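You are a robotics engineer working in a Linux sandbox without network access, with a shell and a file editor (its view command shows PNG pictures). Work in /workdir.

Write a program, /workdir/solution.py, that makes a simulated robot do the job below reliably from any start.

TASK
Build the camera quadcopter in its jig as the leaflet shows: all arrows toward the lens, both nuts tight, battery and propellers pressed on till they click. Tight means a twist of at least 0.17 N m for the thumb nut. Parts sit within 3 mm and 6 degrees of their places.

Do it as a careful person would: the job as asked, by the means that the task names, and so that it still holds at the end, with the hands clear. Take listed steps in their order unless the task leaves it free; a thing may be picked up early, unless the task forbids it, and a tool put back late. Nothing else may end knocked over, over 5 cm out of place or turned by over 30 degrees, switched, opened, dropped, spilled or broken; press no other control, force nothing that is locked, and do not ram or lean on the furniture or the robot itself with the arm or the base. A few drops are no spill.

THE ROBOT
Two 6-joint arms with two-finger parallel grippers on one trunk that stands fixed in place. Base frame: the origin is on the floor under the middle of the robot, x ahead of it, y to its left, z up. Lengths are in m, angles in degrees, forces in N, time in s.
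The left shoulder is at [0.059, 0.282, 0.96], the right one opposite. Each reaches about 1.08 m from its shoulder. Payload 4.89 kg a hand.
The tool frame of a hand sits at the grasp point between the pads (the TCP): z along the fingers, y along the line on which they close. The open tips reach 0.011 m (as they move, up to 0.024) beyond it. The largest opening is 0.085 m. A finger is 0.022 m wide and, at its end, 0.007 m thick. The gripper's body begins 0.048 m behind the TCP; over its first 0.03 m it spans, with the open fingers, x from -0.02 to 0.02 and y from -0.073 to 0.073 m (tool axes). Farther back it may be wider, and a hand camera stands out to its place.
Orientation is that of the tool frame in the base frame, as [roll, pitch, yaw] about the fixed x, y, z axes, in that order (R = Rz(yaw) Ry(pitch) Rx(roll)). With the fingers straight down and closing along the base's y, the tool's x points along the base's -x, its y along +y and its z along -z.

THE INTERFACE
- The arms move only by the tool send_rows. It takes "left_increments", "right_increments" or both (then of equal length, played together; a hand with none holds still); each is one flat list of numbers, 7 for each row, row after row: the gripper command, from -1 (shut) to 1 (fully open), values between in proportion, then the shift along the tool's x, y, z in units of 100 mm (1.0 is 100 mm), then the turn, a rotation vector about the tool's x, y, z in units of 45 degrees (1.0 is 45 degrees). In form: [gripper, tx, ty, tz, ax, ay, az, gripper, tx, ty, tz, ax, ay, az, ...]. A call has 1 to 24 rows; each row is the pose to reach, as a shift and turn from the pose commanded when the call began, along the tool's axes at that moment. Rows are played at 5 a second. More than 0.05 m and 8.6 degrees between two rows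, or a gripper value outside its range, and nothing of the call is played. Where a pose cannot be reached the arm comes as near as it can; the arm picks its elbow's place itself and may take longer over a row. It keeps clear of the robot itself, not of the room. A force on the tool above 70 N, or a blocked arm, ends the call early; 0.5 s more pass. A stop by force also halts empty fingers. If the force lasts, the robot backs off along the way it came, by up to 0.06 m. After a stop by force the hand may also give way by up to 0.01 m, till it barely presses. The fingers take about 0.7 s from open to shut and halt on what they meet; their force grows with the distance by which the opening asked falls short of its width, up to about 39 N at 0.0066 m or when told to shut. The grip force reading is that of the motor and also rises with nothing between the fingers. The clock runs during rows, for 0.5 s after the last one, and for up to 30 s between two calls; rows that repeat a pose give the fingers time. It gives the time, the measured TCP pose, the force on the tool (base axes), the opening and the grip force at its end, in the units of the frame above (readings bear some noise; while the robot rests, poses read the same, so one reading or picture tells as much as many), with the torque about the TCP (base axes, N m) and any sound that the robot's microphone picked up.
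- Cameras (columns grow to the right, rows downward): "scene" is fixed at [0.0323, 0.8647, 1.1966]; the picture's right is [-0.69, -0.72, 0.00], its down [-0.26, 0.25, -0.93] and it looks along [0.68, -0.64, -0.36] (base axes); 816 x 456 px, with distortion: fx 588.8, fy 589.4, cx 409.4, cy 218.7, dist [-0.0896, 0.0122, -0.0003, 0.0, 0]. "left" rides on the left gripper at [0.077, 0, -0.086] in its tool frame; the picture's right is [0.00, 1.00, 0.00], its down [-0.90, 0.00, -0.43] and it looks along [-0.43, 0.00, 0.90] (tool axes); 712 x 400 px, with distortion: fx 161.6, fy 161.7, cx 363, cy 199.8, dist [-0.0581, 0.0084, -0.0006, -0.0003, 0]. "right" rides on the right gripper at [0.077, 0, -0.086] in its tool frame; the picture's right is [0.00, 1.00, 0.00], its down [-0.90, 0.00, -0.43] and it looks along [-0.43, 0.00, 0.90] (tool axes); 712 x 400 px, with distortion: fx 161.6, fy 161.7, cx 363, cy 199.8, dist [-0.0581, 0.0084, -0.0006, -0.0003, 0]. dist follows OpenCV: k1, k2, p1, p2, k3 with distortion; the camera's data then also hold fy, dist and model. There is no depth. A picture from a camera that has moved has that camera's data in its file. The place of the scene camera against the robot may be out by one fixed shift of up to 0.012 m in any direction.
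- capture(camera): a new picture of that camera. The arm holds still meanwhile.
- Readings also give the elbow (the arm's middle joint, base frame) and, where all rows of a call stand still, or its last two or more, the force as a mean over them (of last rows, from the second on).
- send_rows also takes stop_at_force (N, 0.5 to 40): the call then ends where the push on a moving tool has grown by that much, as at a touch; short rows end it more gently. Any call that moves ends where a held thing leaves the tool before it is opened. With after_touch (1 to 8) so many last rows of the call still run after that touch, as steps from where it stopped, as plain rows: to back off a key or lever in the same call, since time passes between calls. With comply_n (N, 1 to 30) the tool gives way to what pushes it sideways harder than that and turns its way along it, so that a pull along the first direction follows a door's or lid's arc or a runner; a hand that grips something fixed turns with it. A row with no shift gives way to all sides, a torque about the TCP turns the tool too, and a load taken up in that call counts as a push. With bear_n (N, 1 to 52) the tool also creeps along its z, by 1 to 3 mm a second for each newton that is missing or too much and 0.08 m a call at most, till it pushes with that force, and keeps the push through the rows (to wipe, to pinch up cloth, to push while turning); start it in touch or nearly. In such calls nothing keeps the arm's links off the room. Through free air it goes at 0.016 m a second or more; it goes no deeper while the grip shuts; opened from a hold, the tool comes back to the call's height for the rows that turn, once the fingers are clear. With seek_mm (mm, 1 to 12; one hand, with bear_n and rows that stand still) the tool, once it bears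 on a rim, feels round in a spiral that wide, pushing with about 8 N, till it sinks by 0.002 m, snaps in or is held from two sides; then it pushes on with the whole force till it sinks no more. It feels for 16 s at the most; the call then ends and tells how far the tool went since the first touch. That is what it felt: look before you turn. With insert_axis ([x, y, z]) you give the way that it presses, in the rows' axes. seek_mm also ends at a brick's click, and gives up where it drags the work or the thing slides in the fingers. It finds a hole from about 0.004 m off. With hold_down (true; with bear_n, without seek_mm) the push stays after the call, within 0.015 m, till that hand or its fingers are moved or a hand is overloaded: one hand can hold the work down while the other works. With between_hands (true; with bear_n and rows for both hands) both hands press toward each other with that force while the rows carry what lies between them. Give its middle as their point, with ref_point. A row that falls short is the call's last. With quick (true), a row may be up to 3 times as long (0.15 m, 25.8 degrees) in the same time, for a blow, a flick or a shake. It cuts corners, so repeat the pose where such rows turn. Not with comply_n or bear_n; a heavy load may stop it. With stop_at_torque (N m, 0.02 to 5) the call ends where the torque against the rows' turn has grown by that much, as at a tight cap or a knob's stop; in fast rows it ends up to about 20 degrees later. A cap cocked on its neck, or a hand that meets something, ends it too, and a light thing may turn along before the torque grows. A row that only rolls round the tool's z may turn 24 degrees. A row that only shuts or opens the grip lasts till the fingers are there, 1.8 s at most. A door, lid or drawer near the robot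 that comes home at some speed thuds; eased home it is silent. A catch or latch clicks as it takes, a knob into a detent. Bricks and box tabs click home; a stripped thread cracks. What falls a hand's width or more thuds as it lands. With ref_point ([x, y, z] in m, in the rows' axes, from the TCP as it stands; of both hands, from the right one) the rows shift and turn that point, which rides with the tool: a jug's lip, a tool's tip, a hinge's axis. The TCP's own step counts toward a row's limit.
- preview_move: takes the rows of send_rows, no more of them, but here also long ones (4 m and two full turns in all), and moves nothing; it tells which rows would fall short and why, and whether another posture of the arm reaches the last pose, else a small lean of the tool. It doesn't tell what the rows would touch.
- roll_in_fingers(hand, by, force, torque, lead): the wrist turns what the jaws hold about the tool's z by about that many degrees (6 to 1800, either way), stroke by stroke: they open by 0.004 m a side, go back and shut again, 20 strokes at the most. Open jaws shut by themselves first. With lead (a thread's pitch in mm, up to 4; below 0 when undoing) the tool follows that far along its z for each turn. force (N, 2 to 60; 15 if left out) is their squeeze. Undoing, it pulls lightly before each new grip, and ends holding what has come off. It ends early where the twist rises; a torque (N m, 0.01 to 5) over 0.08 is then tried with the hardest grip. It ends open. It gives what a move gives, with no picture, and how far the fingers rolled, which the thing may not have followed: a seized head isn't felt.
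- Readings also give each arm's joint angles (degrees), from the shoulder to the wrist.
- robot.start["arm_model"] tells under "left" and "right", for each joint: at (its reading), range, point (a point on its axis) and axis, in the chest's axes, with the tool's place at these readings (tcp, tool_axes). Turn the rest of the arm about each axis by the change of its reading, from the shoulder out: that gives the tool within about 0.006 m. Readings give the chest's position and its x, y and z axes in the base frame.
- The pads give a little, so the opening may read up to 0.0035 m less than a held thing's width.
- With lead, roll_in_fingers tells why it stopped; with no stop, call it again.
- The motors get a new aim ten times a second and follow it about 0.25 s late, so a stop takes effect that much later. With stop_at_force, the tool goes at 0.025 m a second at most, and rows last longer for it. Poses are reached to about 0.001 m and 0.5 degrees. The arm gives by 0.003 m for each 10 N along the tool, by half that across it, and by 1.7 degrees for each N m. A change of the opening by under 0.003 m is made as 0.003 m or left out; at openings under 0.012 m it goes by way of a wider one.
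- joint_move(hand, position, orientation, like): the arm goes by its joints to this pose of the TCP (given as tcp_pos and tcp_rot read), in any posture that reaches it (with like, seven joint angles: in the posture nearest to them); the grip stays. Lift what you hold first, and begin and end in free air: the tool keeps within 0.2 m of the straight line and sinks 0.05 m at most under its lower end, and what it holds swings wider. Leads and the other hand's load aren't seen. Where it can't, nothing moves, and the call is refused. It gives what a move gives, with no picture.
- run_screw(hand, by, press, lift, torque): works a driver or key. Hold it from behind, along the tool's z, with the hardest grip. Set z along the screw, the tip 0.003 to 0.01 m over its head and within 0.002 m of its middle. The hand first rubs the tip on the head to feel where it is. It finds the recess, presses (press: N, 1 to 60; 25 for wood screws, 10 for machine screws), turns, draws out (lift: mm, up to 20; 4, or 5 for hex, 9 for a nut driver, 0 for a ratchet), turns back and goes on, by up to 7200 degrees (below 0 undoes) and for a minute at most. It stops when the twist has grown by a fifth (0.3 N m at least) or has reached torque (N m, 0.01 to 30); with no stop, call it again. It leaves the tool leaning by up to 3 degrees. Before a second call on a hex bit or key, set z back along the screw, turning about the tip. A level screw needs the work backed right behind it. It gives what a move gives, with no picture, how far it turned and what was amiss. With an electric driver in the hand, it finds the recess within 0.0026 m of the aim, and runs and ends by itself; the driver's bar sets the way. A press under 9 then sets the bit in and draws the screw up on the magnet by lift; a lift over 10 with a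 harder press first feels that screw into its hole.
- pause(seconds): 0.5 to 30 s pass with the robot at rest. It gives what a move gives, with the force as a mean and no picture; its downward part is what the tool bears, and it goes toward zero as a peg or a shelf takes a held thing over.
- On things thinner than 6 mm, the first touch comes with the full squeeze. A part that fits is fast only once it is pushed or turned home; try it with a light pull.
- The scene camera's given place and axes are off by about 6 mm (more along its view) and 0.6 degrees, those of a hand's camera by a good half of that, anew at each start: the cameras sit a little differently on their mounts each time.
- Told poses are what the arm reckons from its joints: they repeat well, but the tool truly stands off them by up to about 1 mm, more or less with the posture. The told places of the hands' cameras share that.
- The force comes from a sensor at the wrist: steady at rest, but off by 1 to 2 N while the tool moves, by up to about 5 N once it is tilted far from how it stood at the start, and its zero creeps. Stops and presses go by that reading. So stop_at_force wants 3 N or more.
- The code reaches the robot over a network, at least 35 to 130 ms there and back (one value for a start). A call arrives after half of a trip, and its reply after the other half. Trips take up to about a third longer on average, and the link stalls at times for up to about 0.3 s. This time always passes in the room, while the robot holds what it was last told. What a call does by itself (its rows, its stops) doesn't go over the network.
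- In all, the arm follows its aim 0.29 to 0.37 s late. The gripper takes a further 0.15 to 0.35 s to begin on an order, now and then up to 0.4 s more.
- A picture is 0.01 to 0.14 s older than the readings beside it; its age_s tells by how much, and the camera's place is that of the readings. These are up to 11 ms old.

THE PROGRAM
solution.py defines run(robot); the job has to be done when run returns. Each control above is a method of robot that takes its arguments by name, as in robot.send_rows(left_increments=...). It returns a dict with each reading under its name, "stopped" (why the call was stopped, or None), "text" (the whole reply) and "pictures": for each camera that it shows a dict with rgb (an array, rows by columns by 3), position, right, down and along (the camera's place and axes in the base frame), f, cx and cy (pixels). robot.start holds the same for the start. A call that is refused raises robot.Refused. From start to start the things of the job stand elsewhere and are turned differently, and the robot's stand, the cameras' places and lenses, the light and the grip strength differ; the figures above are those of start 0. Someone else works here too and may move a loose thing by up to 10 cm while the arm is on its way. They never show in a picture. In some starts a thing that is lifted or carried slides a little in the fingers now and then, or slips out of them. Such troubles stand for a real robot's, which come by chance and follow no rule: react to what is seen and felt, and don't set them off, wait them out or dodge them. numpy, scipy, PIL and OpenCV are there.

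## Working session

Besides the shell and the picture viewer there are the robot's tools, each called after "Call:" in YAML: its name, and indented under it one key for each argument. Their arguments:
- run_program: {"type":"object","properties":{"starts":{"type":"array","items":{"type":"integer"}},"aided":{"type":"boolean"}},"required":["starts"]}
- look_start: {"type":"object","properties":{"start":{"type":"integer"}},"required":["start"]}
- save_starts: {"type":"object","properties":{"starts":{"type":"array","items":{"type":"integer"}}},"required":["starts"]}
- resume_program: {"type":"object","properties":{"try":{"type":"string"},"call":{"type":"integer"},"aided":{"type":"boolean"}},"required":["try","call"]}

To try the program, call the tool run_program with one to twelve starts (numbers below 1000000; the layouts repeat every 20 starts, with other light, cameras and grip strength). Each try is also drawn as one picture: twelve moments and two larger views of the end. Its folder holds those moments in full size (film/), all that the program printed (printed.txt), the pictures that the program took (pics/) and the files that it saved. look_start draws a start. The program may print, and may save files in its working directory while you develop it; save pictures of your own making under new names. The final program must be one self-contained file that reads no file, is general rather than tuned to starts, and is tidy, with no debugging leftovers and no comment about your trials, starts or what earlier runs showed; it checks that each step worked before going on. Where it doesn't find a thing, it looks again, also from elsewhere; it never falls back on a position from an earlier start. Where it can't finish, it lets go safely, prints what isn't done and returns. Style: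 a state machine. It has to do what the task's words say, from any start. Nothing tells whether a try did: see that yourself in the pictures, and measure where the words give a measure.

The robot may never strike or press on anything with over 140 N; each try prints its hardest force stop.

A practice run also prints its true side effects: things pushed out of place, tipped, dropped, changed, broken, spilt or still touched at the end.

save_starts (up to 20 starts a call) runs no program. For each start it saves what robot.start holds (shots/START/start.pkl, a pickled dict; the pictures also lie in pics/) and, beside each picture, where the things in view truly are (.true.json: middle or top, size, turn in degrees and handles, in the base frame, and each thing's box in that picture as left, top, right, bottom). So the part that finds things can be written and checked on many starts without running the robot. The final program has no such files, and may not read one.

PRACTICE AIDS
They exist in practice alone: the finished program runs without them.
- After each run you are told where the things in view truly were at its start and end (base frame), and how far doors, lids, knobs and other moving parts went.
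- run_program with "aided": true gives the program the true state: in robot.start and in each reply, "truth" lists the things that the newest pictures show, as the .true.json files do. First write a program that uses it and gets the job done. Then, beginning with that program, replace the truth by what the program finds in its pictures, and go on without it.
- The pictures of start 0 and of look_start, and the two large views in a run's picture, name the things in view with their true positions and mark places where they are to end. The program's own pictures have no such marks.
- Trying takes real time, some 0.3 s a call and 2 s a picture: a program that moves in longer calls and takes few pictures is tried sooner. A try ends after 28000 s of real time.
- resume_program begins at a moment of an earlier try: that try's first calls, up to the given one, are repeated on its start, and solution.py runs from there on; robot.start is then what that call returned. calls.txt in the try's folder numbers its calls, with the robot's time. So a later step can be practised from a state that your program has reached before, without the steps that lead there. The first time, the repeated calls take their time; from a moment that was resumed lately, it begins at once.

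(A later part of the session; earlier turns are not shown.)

```bash
cd /workdir; cat dev/src/k_job.py
```

```text
from j_look import *  # DEV


# ---------------------------------------------------------------- the job

class Job:
    """The state machine: each state does one thing, checks it, and returns the next state."""

    TIGHT = 0.21        # N m that a nut has to bear at the least
    SNUG = 0.26         # N m at which it is no longer run down in long strokes
    AMPLE = 0.32        # N m that it is turned to, if the pads hold
    SWING = 1.1 * MM    # how far a motor may stand aside of its place
    PATIENCE = 10       # setbacks borne without a part being fitted
    EFFORT = 45         # moves planned without a part being fitted

    def __init__(self, robot):
        self.robot, self.ear = robot, Ear()
        self.world = World([Hand(robot, side, self.ear) for side in ("left", "right")])
        self.planner = Planner(self.world)
        self.lookout = Lookout(self.world, self.planner)
        self.steps = self.planner.steps  # DEV
        self.move = self.seat = self.seen = self.swing = None
        self.suspects, self.suspected = [], False
        self.surveyed = self.audited = self.mounted = self.fast = False
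        self.progress = self.setbacks = self.efforts = self.searches = self.unfound = 0
        self.aims = self.fastenings = self.swings = self.put_downs = 0

    def run(self, state):
        """Go from state to state. Whatever goes wrong in one, a refused call or an unreadable picture too, is a setback."""
        while state:
            TAG[:] = [state.__name__, self.move and self.move.part.kind.name]  # DEV
            note(f"== {state.__name__} t={max(h.reply['time'] for h in self.world.hands):.0f} call={CALLS[0]} cpu={time.process_time():.0f}")  # DEV
            try:
                state = state()
            except Exception as trouble:
                if not isinstance(trouble, Setback): note(traceback.format_exc())  # DEV
                print(f"Setback in {state.__name__}: {trouble}")
                note(f"SETBACK {trouble}")  # DEV
                self.setbacks += 1
                state = self.recover if self.setbacks < self.PATIENCE else self.finish

    def survey(self):
        """Find the jig, learn the cameras' mounts, and find all that lies on the table."""
        world, views = self.world, []
        if not self.lookout.find_jig():
            raise Setback("the jig is not in sight")
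        for hand in sorted(world.hands, key=lambda hand: np.linalg.norm(hand.base - world.jig.pose[:3, 3])):
            views += self.lookout.calibrate(hand, not views)
        self.lookout.map_table(views)
        self.surveyed = True
        self.lookout.scan_table(views, undisturbed=True)
        note("found", [(t.kind.name[:3], round(t.quality, 2)) for t in world.loose])  # DEV
        return self.choose

    def choose(self):
        """Plan the next move for the earliest stage of the leaflet that is still open."""
        checkpoint(self)  # DEV
        self.efforts += 1
        self.ear.clicked = self.suspected = False
        if self.ear.alarmed:
            self.ear.alarmed, self.suspects = False, [step for step in self.planner.steps if step.part and step.kind in PRESSES]
        if self.suspects and self.efforts < self.EFFORT:
            return self.recheck
        if not self.planner.due() or self.efforts > self.EFFORT:
            return self.finish
        if any(part.doubtful for part in self.world.loose):
            return self.examine
        if sum(map(self.lookout.missing, PARTS)) > self.unfound:
            return self.search
        self.move = move = self.planner.next_move()
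        if not move:
            return self.search
        note("choose", move.part.kind.name, "fit" if move.step else "relay", move.hand.side, move.cost, move.taking.grip.pitch, move.part.centre, move.leaving.tool[:3, 3], "tilts", np.array([tilt(move.part.pose), tilt(move.leaving.pose), 180 - tilt(move.taking.tool), 180 - tilt(move.leaving.tool)]).round())  # DEV
        if move.taking is move.leaving:
            self.seat = move.leaving.pose
            self.mount()
            return self.verify
        if move.step and move.step.covers and not self.audited:
            return self.audit
        if (move.part, move.hand) not in self.planner.seen:
            return self.inspect
        return self.drag if move.taking.grip in DRAGS else self.take

    def audit(self):
        """Before a plate goes over them, see that the parts which lie open on their seats have not been knocked off."""
        hand = self.move.hand
        for step in self.move.step.covers:
            part = step.part
            views = self.lookout.close_views(hand, part, facing(part.centre - hand.base), 2)
            if len(views) < 2:
                continue
            seat, pose, match = self.lookout.measure_fit(step, views, part, part.pose)
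            if match < max(FAINT, 0.55 * part.quality) or not step.holds(pose, seat):
                self.reopen(step).doubtful = True
                raise Setback(f"the {part.kind.name} is no longer on its seat")
        self.audited = True
        return self.choose

    def recheck(self):
        """A push fit was heard to come off, but not which one: each of them is looked at and pressed once more."""
        step = self.suspects.pop()
        self.reopen(step)
        self.move = self.planner.staying(step)
        if not self.move:
            return self.choose
        self.seat, self.suspected = self.move.leaving.pose, True
        self.mount()
        return self.verify

    def reopen(self, step):
        """Count a step as open again, and its part as loose. Gives the part."""
        part, step.part = step.part, None
        self.world.seated.remove(part)
        self.world.loose.append(part)
        return part

    def examine(self):
        """Make sure of a part that has fallen or toppled, or that showed badly from afar."""
        self.planner.seen.clear()
        self.lookout.examine(next(part for part in self.world.loose if part.doubtful))
        return self.choose

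    def search(self):
        """With a part lost or no move in sight, go over the whole table again, from other places than before."""
        self.searches += 1
        if self.searches > 4:
            return self.finish
        self.lookout.look_everywhere((0.06, -0.05, 0.02, -0.02)[self.searches - 1])
        self.planner.seen, self.unfound = set(), sum(map(self.lookout.missing, PARTS))
        note("found", [(t.kind.name[:3], round(t.quality, 2)) for t in self.world.loose])  # DEV
        return self.choose

    def inspect(self):
        """See from near by that the part is still there, and just how it lies."""
        hand, part = self.move.hand, self.move.part
        hand.opening = self.move.taking.opening
        if self.lookout.inspect(hand, part, upright(self.move.taking.tool)):
            self.planner.seen.add((part, hand))
        return self.choose

    def take(self):
        """Grip the part and lift it clear."""
        hand, part, taking = self.move.hand, self.move.part, self.move.taking
        self.planner.seen, self.planner.misfit, self.audited, self.aims, self.put_downs = set(), None, False, 0, 0
        hand.opening, way = taking.opening, taking.tool[:3, 2]
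        self.planner.balked.append(taking.tool)
        self.world.travel(hand, shifted(taking.tool, -APPROACH * way), settle=2)
        hand.feel(taking.tool, way, 4 * MM, 4)
        note("down", mmdeg(difference(hand.pose, taking.tool)), hand.force)  # DEV
        if hand.short_of(taking.tool, way) > 2.5 * MM:
            raise Setback(f"the fingers met something on their way to the {part.kind.name}")
        hand.set_opening(0)
        note("shut", hand.width / MM, taking.grip.width / MM, hand.force, hand.reply[hand.side + "_gripper_force"])  # DEV
        if abs(hand.width - taking.grip.width) > 2.5 * MM:
            raise Setback(f"the fingers did not close on the {part.kind.name} as they should")
        aside = difference(inverse(hand.pose) @ taking.tool, np.eye(4)) * [1, 0, 1, 0, 1, 0]
        hand.load, hand.held_width = part, hand.width
        hand.hold = nudged(np.eye(4), aside) @ inverse(taking.grip.tool)
        self.lookout.learn_hold(hand, tilt(part.pose) < 1)
        gripped, rise = hand.pose, max(0.022, self.world.headroom(part, part.pose) + 6 * MM)
        if hand.feel(shifted(gripped, rise * Z), Z, 5 * MM, 6):
            hand.feel(gripped, -Z, 2 * MM, 6)
            self.let_go(taking.opening)
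            raise Setback(f"the {part.kind.name} did not come up freely")
        self.planner.balked.pop()
        return self.aim if self.move.step else self.set_down

    def drag(self):
        """Draw a part that can't be gripped where it lies into the open, with the fingertips on its top."""
        hand, part, start = self.move.hand, self.move.part, self.move.taking.tool
        shift = self.move.leaving.pose[:3, 3] - part.pose[:3, 3]
        self.audited, part.doubtful, hand.opening = False, True, 0
        self.world.travel(hand, shifted(start, 0.02 * Z), settle=2)
        if hand.feel(shifted(start, -8 * MM * Z), -Z, 1.5 * MM, 3):
            note("touched", mmdeg(difference(hand.pose, start)), hand.force, shift / MM)  # DEV
            for _ in range(int(np.linalg.norm(shift) / 0.012) + 1):
                hand.wipe(0.012 * unit(shift))
                note("wiped", mmdeg(difference(hand.pose, start)), hand.force)  # DEV
                if np.linalg.norm(hand.force[:2]) > 8:
                    break
            part.pose = shifted(part.pose, (hand.pose - start)[:3, 3] * [1, 1, 0])
        hand.back_off(0.03)
        return self.choose

    def let_go(self, opening):
        hand = self.move.hand
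        hand.load = None
        if hand.opening < opening:
            hand.set_opening(opening)
        hand.back_off(0.03)

    def set_down(self):
        """Stand the held part on the free place chosen for it."""
        hand, part, leaving = self.move.hand, self.move.part, self.move.leaving
        self.world.travel(hand, shifted(leaving.pose @ inverse(hand.hold), 0.022 * Z), settle=2)
        self.lookout.watch_hold(hand, [hand.look().balance(self.world.jig.pose)])
        goal = leaving.pose @ inverse(hand.hold)
        hand.feel(shifted(goal, -4 * MM * Z), -Z, 2 * MM, 3.5)
        if hand.short_of(goal, -Z) > 3 * MM:
            note("early", mmdeg(difference(hand.pose, goal)), hand.force)  # DEV
            hand.feel(shifted(goal, -4 * MM * Z), -Z, MM, 6)
        note("set", mmdeg(difference(hand.pose, goal)), hand.force)  # DEV
        high = hand.short_of(goal, -Z) > 4 * MM
        if high and self.put_downs < 2:
            hand.feel(shifted(hand.pose, 0.02 * Z), Z, 5 * MM, 10)
            raise Setback(f"the {part.kind.name} does not get down to the table here")
        part.doubtful = high or max(tilt(part.pose), 10 * tilt(leaving.pose)) > ASKEW
        rotation = leaving.pose[:3, :3]
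        rotation = align(rotation @ part.model.settled(-rotation[2]), -Z) @ rotation
        part.pose = shifted(lying(part.model, rotation), np.r_[apply(leaving.pose, part.model.centre)[:2], self.world.table])
        self.let_go(leaving.opening)
        return self.choose

    def aim(self):
        """Carry the part to its seat, and measure the two against each other."""
        hand, part, step = self.move.hand, self.move.part, self.move.step
        self.aims += 1
        views = self.lookout.views_beside(hand, shifted(self.move.leaving.pose @ inverse(hand.hold), (step.entry + 6 * MM) * Z))
        self.lookout.watch_hold(hand, views)
        self.seat = self.lookout.measure_seat(step, views, part, lambda view: view.tool @ hand.hold) @ self.move.leaving.pose
        return self.insert

    def insert(self):
        """Lower the part over its guides, feeling for them where it is stopped short."""
        hand, part, step = self.move.hand, self.move.part, self.move.step
        goal = self.seat @ inverse(hand.hold)
        above = shifted(goal, (step.entry + 5 * MM) * Z)
        self.world.go(hand, above)
        line, sought = goal, np.inf
        while True:
            hand.feel(shifted(line, -step.sink * Z), -Z, 1.5 * MM, 4)
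            if step.rest < hand.short_of(goal, -Z) < step.rest + 5.5 * MM:
                note("first", mmdeg(difference(hand.pose, goal)), hand.force)  # DEV
                hand.feel(shifted(line, -step.sink * Z), -Z, 0.7 * MM, 7)
            short = hand.short_of(goal, -Z)
            note("felt", mmdeg(difference(hand.pose, goal)), hand.force)  # DEV
            if short < step.rest:
                self.mount()
                return self.release if self.fast else self.screw if part.kind is NUT else self.push
            if short > min(sought - 2 * MM, step.entry + 2.5 * MM):
                break
            hand.seek(3)
            note("sought", mmdeg(difference(hand.pose, goal)), hand.force)  # DEV
            if angle_between(hand.pose[:3, 2], goal[:3, 2]) > 3:
                break    # the hand has only tipped over the place where the part is caught
            line, sought = shifted(hand.pose, -hand.short_of(goal, -Z) * Z), short
        hand.feel(shifted(hand.pose, (hand.short_of(above, Z) + 8 * MM) * Z), Z, 5 * MM, 15)
        if self.aims > 1:
            raise Setback(f"the {part.kind.name} does not go onto its seat")
        return self.aim

    def mount(self):
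        """From now on the part is on its seat, and is never lifted again: it might take the rest along."""
        part = self.move.part
        part.pose, self.move.hand.load, self.mounted = self.seat, None, True
        self.fast, self.fastenings, self.swings = part.kind is not NUT and part.kind not in PRESSES, 0, 0

    def push(self):
        """Push the part down its seat while it is still in the fingers, for it to click home."""
        hand = self.move.hand
        if not self.ear.clicked:
            hand.bear(26)
            note("pushed", mmdeg(difference(hand.pose, self.seat @ inverse(hand.hold))), int(self.ear.clicked))  # DEV
        return self.release

    def screw(self):
        """Run the nut down its stud till it begins to bear."""
        hand = self.move.hand
        spot = np.r_[hand.pose[:2, 3], self.seat[2, 3] + 8.3 * MM + tip_reach(24 * MM)]
        for _ in range(10):
            why = str(hand.read(self.robot.roll_in_fingers(hand=hand.side, by=420, lead=1, torque=self.SNUG))["stopped"])
            note("rolled", (hand.pose[:3, 3] - spot) / MM, hand.width / MM, hand.force, tilt(hand.pose), hand.roll(hand.pose), hand.roll(self.move.leaving.tool))  # DEV
            hand.opening = max(hand.width, 30 * MM)
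            if "nothing" in why:
                break
            if "torque" in why:
                hand.move(hand.posed(spot, -Z, np.clip(hand.roll(hand.pose) - 25, -160, 85)))
                return self.tighten
            if np.linalg.norm(hand.pose[:3, 3] - spot) > 0.8 * MM:
                hand.move(frame(hand.pose[:3, :3], spot))
        return self.release

    def tighten(self):
        """Turn the nut on in small steps, reading its twist at rest. The pads bite on its corners and slide over its flats."""
        hand, idle, twists = self.move.hand, [], [0.0]
        for _ in range(3):
            hand.read(self.robot.pause(seconds=0.5))
            idle.append(hand.twist)
        hand.set_opening(0)
        while len(twists) < 18 and np.mean(twists[-2:]) < self.AMPLE:
            hand.send([frame(turn(Z, 4.5))] * 2)
            twists.append(hand.twist - np.mean(idle))
        note("twists", np.array(idle), np.array(twists[1:]), hand.roll(hand.pose), hand.width / MM, hand.force, hand.reply[hand.side + "_gripper_force"])  # DEV
        self.fast = max(twists) > self.TIGHT
        return self.release

    def release(self):
        """Let go of the part on its seat."""
        self.let_go(max(self.move.leaving.opening, self.move.hand.width + 3 * MM * (self.move.part.kind is NUT)))
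        return self.verify

    def verify(self):
        """See that the part is on its seat, and fast if it has to be. If it isn't there, it counts as loose again."""
        hand, part, step = self.move.hand, self.move.part, self.move.step
        views = self.lookout.close_views(hand, part, upright(hand.pose), 2)
        if not views:
            raise Setback(f"the {hand.side} camera can't get near the {part.kind.name}")
        self.seat, pose, part.quality = self.lookout.measure_fit(step, views, part, self.move.leaving.pose)
        self.seen = pose
        if step.carrier and self.ear.clicked and self.swings < 2:
            self.swing, self.swings = self.lookout.measure_swing(step, views, part, self.seat), self.swings + 1
            if np.linalg.norm(self.swing) > self.SWING:
                return self.regrip
        if part.kind in PRESSES and self.ear.clicked or part.kind is NUT and self.fast:
            return self.record
        if part.quality < FAINT:
            self.mounted = False
            self.world.loose.remove(part)
            self.lookout.look_round(hand, part.centre)
            raise Setback(f"the {part.kind.name} is not to be seen on its seat")
        if step.holds(pose, self.seat):
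            self.fastenings += 1
            if self.fast:
                return self.record
            if self.fastenings < 3:
                return self.regrip if part.kind is NUT else self.press
            if part.kind is NUT and pose[2, 3] < self.seat[2, 3] + 4 * MM:
                print("A thumb nut is on its thread, but does not take up the twist.")
                return self.finish
            self.planner.misfit, part.doubtful = part, True
        part.pose, self.mounted = pose, False
        raise Setback(f"the {part.kind.name} has not gone home on its seat")

    def regrip(self):
        """Bring the open fingers down round a nut on its stud, or round a propeller's hub on its shaft."""
        hand, part, grip = self.move.hand, self.move.part, self.move.leaving.grip
        hand.opening, goal = grip.width + 7.5 * MM, self.seat @ grip.tool
        way = goal[:3, 2]
        self.world.go(hand, shifted(goal, -0.025 * way), settle=2)
        if hand.feel(goal, way, 3 * MM, 4) and hand.short_of(goal, way) > 3 * MM:
            raise Setback(f"the fingers met something on their way to the {part.kind.name}")
        return self.screw if part.kind is NUT else self.straighten

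    def straighten(self):
        """Swing an arm back to the middle of its play, by the hub of its propeller; hub and hand both give a little."""
        hand, way = self.move.hand, -unit(self.swing)
        goal = shifted(self.seat @ self.move.leaving.grip.tool, 0.4 * MM * way - self.swing)
        hand.set_opening(0)
        note("held", mmdeg(difference(hand.pose, goal)), hand.force, hand.width / MM)  # DEV
        if not hand.feel(goal, way, MM, 12):
            note("halfway", hand.short_of(goal, way) / MM, hand.force)  # DEV
            hand.nudge(way * np.clip(hand.short_of(goal, way), 0, 1.5 * MM))
        note("swung", self.swing / MM, hand.short_of(goal, way) / MM, hand.force, hand.width / MM)  # DEV
        return self.release

    def press(self):
        """Press the part home with the fingertips, till it clicks."""
        hand, part, planner = self.move.hand, self.move.part, self.planner
        poses = [(self.seat @ frame(turn(Z, yaw)), 0) for yaw in part.kind.spins]
        accesses = planner.reachable(PRESSES[part.kind], poses, 0.02, [hand])
        for access in accesses:
            access.cost += access.grip.cost + angle_between(access.tool[:3, 0], hand.pose[:3, 0]) / 90
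        pressing = min(accesses, key=lambda access: access.cost, default=None)
        if not pressing:
            raise Setback(f"the {part.kind.name} can't be pressed from here")
        hand.opening = pressing.grip.width
        self.world.go(hand, shifted(pressing.tool, 0.016 * Z), settle=2)
        hand.feel(shifted(pressing.tool, -3 * MM * Z), -Z, 1.5 * MM, 4)
        lie = inverse(self.seat) @ self.seen
        tipped = abs(lie[0, 2]) > np.radians(1.5)
        if part.kind is BATTERY and (tipped or lie[2, 3] < 1.2 * MM):
            # It is past its clips, so one of its ends is caught on an end stop: draw it off.
            hand.nudge(1.5 * MM * np.sign(lie[0, 2] if tipped else -lie[0, 3]) * self.seat[:3, 0] - MM * Z)
        for force in (26, 38):
            if not self.ear.clicked:
                hand.bear(force)
                note("pressed", force, mmdeg(difference(hand.pose, pressing.tool)), hand.force, int(self.ear.clicked), hand.width / MM)  # DEV
        hand.move(shifted(pressing.tool, 0.02 * Z))
        self.ear.clicked |= self.suspected
        return self.verify

    def record(self):
        """Count the step as done."""
        part, step = self.move.part, self.move.step
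        part.pose, step.part, self.mounted, self.ear.clicked = self.move.leaving.pose, part, False, False
        self.world.loose.remove(part)
        self.world.seated.append(part)
        if len(self.world.seated) > self.progress:
            self.progress, self.setbacks, self.efforts, self.searches = len(self.world.seated), 0, 0, 0
        return self.choose

    def recover(self):
        """After a setback: put down what is held, or get the fingers clear and see what has become of the part."""
        self.planner.seen, self.unfound = set(), 0
        if not self.surveyed:
            return self.survey
        if not self.move:
            return self.choose
        hand, part, world = self.move.hand, self.move.part, self.world
        hand.read(self.robot.pause(seconds=1))
        if hand.load and hand.gripping():
            self.put_downs += 1
            elsewhere = self.put_downs < 3 and self.planner.putting_down(self.move)
            if elsewhere:
                self.move = elsewhere
                return self.set_down
            hand.feel(shifted(hand.pose, (world.table - hand.pose[2, 3]) * Z), -Z, 4 * MM, 4)
        lost, hand.load = hand.load, None
        if lost:
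            self.lookout.follow_fall(part, hand.pose @ hand.hold)
        if hand.opening == 0:
            hand.set_opening(max(hand.width + 5 * MM, self.move.taking.opening))
        if hand.pose[2, 3] < world.table + 0.12:
            hand.back_off(0.03)
        if lost:
            self.lookout.look_round(hand, hand.pose[:3, 3])
        return self.verify if self.mounted else self.choose

    def finish(self):
        """Put down what is still held, take the hands away, and say what is left undone."""
        world = self.world
        for hand in world.hands if world.jig else ():
            try:
                if hand.load and self.recover() == self.set_down:
                    self.set_down()
                world.park(hand)
            except Exception as trouble:
                print(f"The {hand.side} hand stays where it is: {trouble}")
        undone = [step.kind.name for step in self.planner.steps if not step.part]
        print("Not fitted: " + ", ".join(undone) if undone else "The quadcopter is built.")


def run(robot):
    job = Job(robot)
    job.run(job.survey)
```

```bash
cd /workdir; cat dev/src/h_world.py dev/src/g_motion.py; cat dev/t_cases.py; nproc; free -g
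```

```text
from f_jig import *  # DEV
from g_motion import *  # DEV


# ---------------------------------------------------------------- what stands on the table, and getting about

class World:
    """The table with the jig, the parts and whatever else must not be hit."""

    BERTH = 14 * MM

    def __init__(self, hands):
        self.hands = hands
        self.jig, self.rim, self.wall = None, None, np.inf
        self.fixtures, self.seated, self.loose = [], [], []

    @property
    def table(self):
        return self.jig.pose[2, 3]

    def things(self, *but):
        return [thing for thing in [self.jig, *self.fixtures, *self.seated, *self.loose] if thing not in but]

    def cloud(self, things, near=None, within=np.inf):
        """Surface points of the things, optionally only those near a point as seen from above."""
        points = np.vstack([np.zeros((0, 3))] + [thing.skin for thing in things if near is None
                                                 or np.linalg.norm((thing.centre - near)[:2]) < within + thing.model.radius])
        return points if near is None else points[np.linalg.norm((points - near)[:, :2], axis=1) < within]

    def room(self, bodies, cloud, enough):
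        """How far the (model, pose) bodies stay from the cloud, counted up to enough."""
        least = enough
        for model, pose in bodies:
            corners = apply(pose, model.vertices)
            low, high = corners.min(0), corners.max(0)
            points = cloud[cloud[:, 2] > low[2] - enough]
            points = points[((points > low - enough) & (points < high + enough)).all(1)]
            least = min(least, model.nearest(apply(inverse(pose), points), enough))
        return least

    def leeway(self, bodies):
        """How far the bodies stay above the table, and short of the wall behind it."""
        corners = np.vstack([apply(pose, model.vertices) for model, pose in bodies])
        return min(corners[:, 2].min() - self.table, self.wall - corners[:, 0].max())

    def clearance(self, hand, tool, cloud, enough):
        """How far a hand at this pose, and what it holds, stay from the cloud, the table and the wall."""
        bodies = hand.bodies(tool, max(hand.opening, hand.width))
        bodies += [(hand.load.model, tool @ hand.hold)] if hand.load else []
        return min(self.room(bodies, cloud, enough), self.leeway(bodies))

    def headroom(self, part, pose):
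        """How far a part has to rise from a pose to be clear of all that stands within its outline."""
        skin = apply(pose, part.model.skin)
        cloud = self.cloud(self.things(part), apply(pose, part.model.centre), part.model.radius + 5 * MM)
        within = cloud[cKDTree(skin[:, :2]).query(cloud[:, :2])[0] < 3 * MM]
        return max(0.0, within[:, 2].max(initial=0) - skin[:, 2].min())

    def on_jig(self, thing):
        return np.abs(apply(inverse(self.jig.pose), thing.centre)[:2]).max() < 0.1

    def rest_pose(self, hand):
        return hand.posed(hand.base + (0.36, 0.2 * hand.outward, 0.06), -Z, 0)

    def park(self, hand):
        if np.linalg.norm(hand.pose[:3, 3] - self.rest_pose(hand)[:3, 3]) > 0.02:
            self.go(hand, self.rest_pose(hand))

    def travel(self, hand, goal, settle=1):
        """Bring a hand to the goal, with the other one out of its way."""
        for other in self.hands:
            if other is not hand:
                self.park(other)
        self.go(hand, goal, settle)

    def go(self, hand, goal, settle=1):
        route = self.route(hand, goal)
        if not route:
            raise Setback(f"there is no clear way for the {hand.side} hand")
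        low = min(hand.pose[2, 3], goal[2, 3]) < self.table + 0.1
        hand.move(*route, pace=1.0 if hand.load or low else 2.0, settle=settle)

    def route(self, hand, goal):
        """Poses that lead a hand to the goal: straight if there is room, else up, across and down."""
        cloud, start = self.cloud(self.things(hand.load)), hand.pose
        ends = [(pose[:3, 3], self.clearance(hand, pose, cloud, self.BERTH)) for pose in (start, goal)]

        def passable(a, b, upright):
            for pose in hand.glide(a, b, 0.3):
                needs = [room - MM + 0.3 * np.linalg.norm((pose[:3, 3] - at) * [1, 1, not upright]) for at, room in ends]
                need = min(3 * MM if upright else self.BERTH, *needs)
                if not hand.reaches(pose, 0) or self.clearance(hand, pose, cloud, self.BERTH) < need:
                    return False
            return True

        def routes():
            yield [goal]
            for back, height in itertools.product((0, 0.05, 0.12, 0.2), (0.065, 0.09, 0.125, 0.17, 0.3)):
                first, last = (self.raised(hand, pose, height) for pose in (start, goal))
                aside = [self.raised(hand, shifted(pose, -back * X), height) for pose in (first, last)] if back else []
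                yield [first, *aside, last, goal]

        for route in routes():
            legs = list(itertools.pairwise([start] + route))
            if all(passable(a, b, len(legs) > 1 and i in (0, len(legs) - 1)) for i, (a, b) in enumerate(legs)):
                return route
        return None

    def raised(self, hand, pose, height):
        """The pose lifted to this height over the table, and drawn in as far as the arm's reach demands."""
        pose = shifted(pose, Z * max(0, self.table + height - pose[2, 3]))
        roll, inward = hand.roll(pose), unit((hand.base - pose[:3, 3]) * [1, 1, 0])
        for step in np.arange(0, 0.15, 0.004):
            drawn = hand.posed(pose[:3, 3] + step * inward, pose[:3, 2], roll)
            if hand.reaches(drawn):
                return drawn
        return pose

    def viewpoint(self, hand, target, eye, like, size=0.0, give=0.3):
        """A pose with the camera near eye and the target in clear view, turned as much like `like` as may be."""
        cloud = self.cloud(self.things(hand.load), near=eye, within=0.4 + give)
        outward = unit((eye - hand.base) * [1, 1, 0])
        options = itertools.product(range(-180, 180, 30), (0, 8, 16, 26, 38), np.arange(0, give + 0.001, 0.02),
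                                    (0, 0.015, 0.03, 0.05, 0.08))
        for yaw, lean, back, rise in sorted(options, key=lambda option: np.abs(option) @ (1, 2.5, 1500, 400)):
            rotation, spot = turn(np.cross(outward, Z), lean) @ turn(Z, yaw) @ like, eye - back * outward + rise * Z
            x, y, z = (target - spot) @ rotation @ CAMERA[:3, :3]
            extent = np.degrees(size / np.linalg.norm(target - spot))
            if not (-50 + extent < np.degrees(np.arctan2(y, z)) < 4 - extent and abs(x) < z) or rotation[2, 2] > -0.65:
                continue
            tool = frame(rotation, spot - rotation @ CAMERA[:3, 3])
            if hand.reaches(tool, 8 * MM) and self.clearance(hand, tool, cloud, 0.013) > 0.012:
                return tool
        return None

    def observe(self, hand, target, eye, like, size=0.0, give=0.3):
        """A list with the view of the target from near eye; empty if the hand can't get there."""
        tool = self.viewpoint(hand, target, eye, like, size, give)
        if tool is None or not self.route(hand, tool):
            return []
        self.travel(hand, tool, settle=2)
        return [hand.look().balance(self.jig.pose)]
from c_hand_shape import *  # DEV
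from d_edges import *  # DEV


# ---------------------------------------------------------------- moving a hand

class Setback(Exception):
    """A step did not work out; the job goes on from a new look."""


class Ear:
    """Follows the push fits by their sounds: a snap as one goes home, a pop as one comes off."""

    def __init__(self):
        self.clicked = False    # the part being fitted is home
        self.alarmed = False    # one that was fitted earlier has come off

    def listen(self, reply):
        heard = str(reply.get("heard"))
        self.clicked |= "snap" in heard or "click" in heard
        if "pop" in heard:
            self.alarmed, self.clicked = self.alarmed or not self.clicked, False
        return reply


class Hand:
    """One arm with its gripper and camera."""

    def __init__(self, robot, side, ear):
        self.robot, self.side, self.ear = robot, side, ear
        chain, chest = robot.start["arm_model"][side], np.array(robot.start["chest position"])
        points, axes = np.array(chain["point"]) + chest, np.array(chain["axis"])
        self.base, self.outward = points[0], np.sign(points[0][1])
        in_plane = points - np.outer(points @ axes[1], axes[1])
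        self.span = np.linalg.norm(np.diff(in_plane[2:5], axis=0), axis=1).sum()
        self.offset = (points[6] - points[0]) @ axes[1]
        self.knuckle = abs((points[6] - points[5]) @ axes[5])
        self.length = abs((chain["tcp"] + chest - points[5]) @ axes[6])
        self.links = Model([prism(oblong(-170, 70, -55, 55), -55, 55, "hand", edges=""),
                            prism(oblong(-155, -45, 0, -1.5 * self.offset / MM), -55, 55, "hand", edges="")])
        self.mount, self.bias = np.eye(4), np.zeros(3)
        self.load, self.hold, self.sight, self.held_width = None, None, None, None
        self.read(robot.start)
        self.opening = min(self.width, FULL_OPENING)

    def read(self, reply):
        angles = reply[self.side + "_tcp_rot"]
        self.pose = frame(Rotation.from_euler("xyz", angles, degrees=True).as_matrix(),
                          reply[self.side + "_tcp_pos"] + self.bias)
        self.width = reply[self.side + "_width"]
        self.force = np.array(reply[self.side + "_contact_force"])
        self.twist = -self.pose[:3, 2] @ reply[self.side + "_moment"]
        self.reply = reply  # DEV
        return self.ear.listen(reply)

    def gripping(self):
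        return abs(self.width - self.held_width) < 2.5 * MM

    def wrist(self, position, pointing):
        """The wrist's centre, the two axes that lead to it, and how much of the arm's span is left over."""
        centre = position - self.length * pointing
        x, y, _ = (centre - self.base).T
        bearing = np.arctan2(y, x) - np.arcsin(np.clip(self.offset / np.hypot(x, y), -1, 1))
        lateral = np.array([-np.sin(bearing), np.cos(bearing), 0 * bearing]).T
        link = unit(cross(pointing, lateral))
        stretch = centre - self.knuckle * link - self.base - self.offset * lateral
        return centre, link, lateral, self.span - np.linalg.norm(stretch, axis=-1)

    def posture(self, pose):
        """For a pose or a stack of them: the reach left over (below zero if there is none), and the last joint's angle.

        The wrist also has to stay well ahead of both shoulders, and the hand must not fold back against the forearm.
        """
        centre, link, lateral, slack = self.wrist(pose[..., :3, 3], pose[..., :3, 2])
        roll = np.degrees(np.arctan2((link * pose[..., :3, 1]).sum(-1), -(link * pose[..., :3, 0]).sum(-1)))
        folded = self.outward * (lateral * pose[..., :3, 2]).sum(-1)
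        slack = np.minimum.reduce([slack, centre[..., 0] - self.base[0] - 0.32, 0.4 * (0.81 - folded)])
        return np.where(abs(roll) < 168, slack, -1.0), roll

    def bodies(self, tool, opening):
        """The gripper, its camera and the wrist's links as (model, pose) pairs."""
        centre, link, lateral, _ = self.wrist(tool[:3, 3], tool[:3, 2])
        return [(hand_shape(int(round(min(opening, FULL_OPENING) / MM))), tool), (WRIST, tool),
                (self.links, frame(np.array([link, lateral, cross(link, lateral)]).T, centre))]

    def roll(self, pose):
        return self.posture(pose)[1]

    def reaches(self, pose, spare=5 * MM):
        return self.posture(pose)[0] > spare

    def posed(self, position, pointing, roll):
        link = self.wrist(position, pointing)[1]
        return frame(np.array([-link, cross(link, pointing), pointing]).T @ turn(Z, roll), position)

    def glide(self, start, goal, pace):
        """Poses from start to goal, a row apart, that never wind the last joint through its stop."""
        rolls = self.roll(start), self.roll(goal)
        distance = np.linalg.norm(goal[:3, 3] - start[:3, 3])
        count = int(np.ceil(max(distance / (48 * MM), abs(rolls[1] - rolls[0]) / 8.3, 1e-6) / pace))
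        while True:
            poses = [self.posed(start[:3, 3] + share * (goal[:3, 3] - start[:3, 3]),
                                unit(start[:3, 2] + share * (goal[:3, 2] - start[:3, 2])),
                                rolls[0] + share * (rolls[1] - rolls[0]))
                     for share in np.arange(1, count + 1) / count]
            turns = [np.linalg.norm(difference(b, a)[3:]) for a, b in zip([start] + poses, poses)]
            if np.degrees(max(turns)) < 8.3 * pace:
                return poses
            count += 1

    def send(self, steps, **options):
        """Send steps from the pose last commanded, with the opening last asked for. Gives the reason for a stop."""
        grip = np.clip(2 * self.opening / FULL_OPENING - 1, -1, 1)
        rows = [np.r_[grip, step[:3, 3] / 0.1, np.degrees(rotvec(step[:3, :3])) / 45] for step in steps]
        return self.read(self.robot.send_rows(**{self.side + "_increments": np.concatenate(rows).tolist()}, **options))["stopped"]

    def play(self, poses, **options):
        """Go through the poses, a row for each. Gives the reason if the hand was stopped or held back."""
        stopped = None
        while poses and not stopped:
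            steps = [inverse(self.pose) @ pose for pose in poses[:24]]
            turns = np.cumsum([np.linalg.norm(difference(b, a)[3:]) for a, b in zip([np.eye(4)] + steps, steps)])
            steps = steps[:max(1, int((np.degrees(turns) < 175).sum()))]
            goal, poses = poses[len(steps) - 1], poses[len(steps) - 1:] if len(steps) < len(poses) else []
            stopped = self.send(steps, **options) or ("bear_n" not in options and self.catch_up(goal))
            if self.load and not self.gripping():
                raise Setback(f"the {self.load.kind.name} slipped out of the fingers")
        return stopped

    def catch_up(self, goal):
        """Close the gap that a long move may leave. If the hand is held back instead, stop pushing, and say so."""
        pushed = np.zeros(3)
        for share in (0, 1):
            lag = goal[:3, 3] - self.pose[:3, 3]
            if np.linalg.norm(lag) < 1.8 * MM:
                return None
            note("lag", lag / MM, mmdeg(difference(goal, self.pose))[3:], self.force)  # DEV
            if np.linalg.norm(self.force) < 8:
                if share * np.linalg.norm(lag) > 12 * MM:
                    return "out of reach"
                pushed += share * lag
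                self.nudge(share * lag)
        lag = goal[:3, 3] - self.pose[:3, 3]
        if np.linalg.norm(lag) < 2.5 * MM:
            return None
        self.nudge(-lag - pushed)
        return "held back"

    def nudge(self, shift):
        shares = np.linspace(0, 1, 2 + int(np.linalg.norm(shift) / 0.04))[1:]
        self.send([frame(origin=share * shift @ self.pose[:3, :3]) for share in shares])

    def move(self, *goals, pace=1.0, settle=1):
        """Go through free air by way of the goals."""
        poses, start = [], self.pose
        for goal in goals:
            poses += self.glide(start, goal, pace) if np.abs(goal - start).max() > 1e-6 else []
            start = goal
        stopped = self.play(poses + [start] * settle, quick=pace > 1)
        if stopped and "left the tool" in stopped and len(goals) == 1:
            stopped = self.play(self.glide(self.pose, start, 1) + [start] * settle)
        if stopped and np.linalg.norm(self.pose[:3, 3] - start[:3, 3]) > 4 * MM:
            raise Setback(f"the {self.side} hand did not get where it was sent ({stopped})")

    def short_of(self, goal, way):
        return (goal[:3, 3] - self.pose[:3, 3]) @ way

    def feel(self, goal, way, step, force):
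        """Go to the goal along a direction, in steps of this length, till the push grows by the force. True if it did."""
        distance = self.short_of(goal, way)
        count = max(1, int(np.ceil(abs(distance) / step)))
        poses = [shifted(goal, -way * left) for left in np.linspace(distance, 0, count + 1)[1:]]
        return bool(self.play(self.glide(self.pose, poses[0], 1)[:-1] + poses, stop_at_force=force))

    def bear(self, force):
        """Push down on what the hand touches. The arm yields outward under a load, so the push leans inward."""
        way = unit(0.12 * unit((self.base - self.pose[:3, 3]) * [1, 1, 0]) - Z)
        self.feel(shifted(self.pose, (3 + 0.8 * force) * MM * way), way, 1.5 * MM, force)

    def seek(self, millimetres):
        """Bear down lightly and feel round for the guide that the held part has just missed."""
        self.play([self.pose] * 3, bear_n=8, seek_mm=millimetres, insert_axis=(-self.pose[2, :3]).tolist())

    def wipe(self, shift):
        """Go by a level shift while bearing down lightly."""
        self.play([shifted(self.pose, share * shift) for share in np.linspace(0, 1, 7)], bear_n=4, insert_axis=(-self.pose[2, :3]).tolist())

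    def set_opening(self, opening):
        self.opening = opening
        self.play([self.pose] * 2)

    def back_off(self, distance):
        """Draw the fingers back along their length as far as the arm's reach allows, or upward if they are held back."""
        goals = [shifted(self.pose, -share * distance * self.pose[:3, 2]) for share in (1, 0.75, 0.5, 0.25)]
        try:
            self.move(next((goal for goal in goals if self.reaches(goal, 0)), goals[-1]))
        except Setback:
            self.feel(shifted(self.pose, distance * Z), Z, 5 * MM, 10)

    def look(self):
        picture = self.ear.listen(self.robot.capture(camera=self.side))["pictures"][self.side]
        view = View(picture, self.pose, self.mount)
        view.screens = self.bodies(self.pose, self.width)[:1]
        view.number = len(RECORD)  # DEV
        RECORD.append(dict(picture, side=self.side, tool=self.pose, width=self.width, tag=list(TAG), mount=self.mount))  # DEV
        return view
"""t_cases.py make RUN... : collect the recorded examine groups;  t_cases.py run k/n [kindprefix] : rummage them again and compare"""
from t_rum import *
import re, os
if sys.argv[1]=='make':
    os.makedirs('/tmp/cases',exist_ok=True)
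    for d in sum([sorted(glob.glob(f'/workdir/runs/{p}*/')) for p in sys.argv[2:]],[]):
        run=d.split('/')[-2]
        if not os.path.exists(d+'log.pkl'): continue
        L=open(d+'log.txt').read().split('\n'); ev=[]; last=None; cur=None
        for l in L:
            if l.startswith('CHECKPOINT'):
                last=int(l.split()[1])
                if cur: ev.append(cur+(last,)); cur=None
            if l.startswith('examined'): cur=(re.match(r'examined (\D+) \[',l)[1],np.array(re.search(r'\[(.*?)\]',l)[1].split(),float)*MM)
        if not ev: continue
        R=load(run); S=pickle.load(open(d+'shown.pkl','rb')); nums=[s[0] for s in S if s[1][0]=='examine']; pos=0
        counts=[int(l.split()[-1]) for l in L if l.startswith('examined')]
        for (name,c,ckn),n in zip(ev,counts):
            g=nums[pos:pos+n]; pos+=n; ck=pickle.load(open(d+f'ck{ckn}.pkl','rb'))
            j=min((j for j,t in enumerate(ck['loose']) if t[0]==name),key=lambda j:np.linalg.norm(apply(ck['loose'][j][1],KINDS[name].model.centre)-c),default=None)
            if j is None: continue
            true=ck['loose'].pop(j)
            pickle.dump((name,true[1],ck,[R[i] for i in g]),open(f'/tmp/cases/{name[:8].replace(" ","")}_{run[:3]}_{run[-3:]}_{g[0]}.pkl','wb'))
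else:
    k,n=map(int,sys.argv[2].split('/')); files=sorted(f for f in glob.glob('/tmp/cases/*.pkl') if len(sys.argv)<4 or re.search(sys.argv[3],f))[k::n]
    for f in files:
        name,true,ck,R=pickle.load(open(f,'rb')); kind=KINDS[name]
        un=lambda L:[Thing(KINDS[n].model if n in KINDS else LEAFLET,T,KINDS.get(n)) for n,T,q in L]
        known=[Thing(JIG,ck['jig'])]+un(ck['fixtures']+ck['seated']+ck['loose']); V=views(R,range(len(R)),ck['jig']); c=apply(true,kind.model.centre); t0=time.time()
        r=Rummage(kind,V,known,np.r_[c[:2],ck['jig'][2,3]],1.5*kind.model.radius+.03,ck['rim']); b=r.best([])
        def ang(t): return min(np.degrees(np.linalg.norm(difference(t.pose@w,true)[3:])) for w in kind.twins)
        ok=lambda t: ang(t)<25 and np.linalg.norm(t.centre-c)<.006
        good=max([m for m,_,t in r.tried if ok(t)],default=0); bad,other=max([(m,t) for m,_,t in r.tried if not ok(t)],key=lambda o:o[0],default=(0,None))
        print(os.path.basename(f)[:-4],'t%.0f'%tilt(true),'ok ' if b and ok(b) else 'BAD','%.2f/%.2f'%(good,bad),other and 't%.0f a%.0f'%(tilt(other.pose),ang(other)),'%.0fs'%(time.time()-t0),flush=True)
2
               total        used        free      shared  buff/cache   available
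Mem:               3           0           2           0           0           3
Swap:              0           0           0
```

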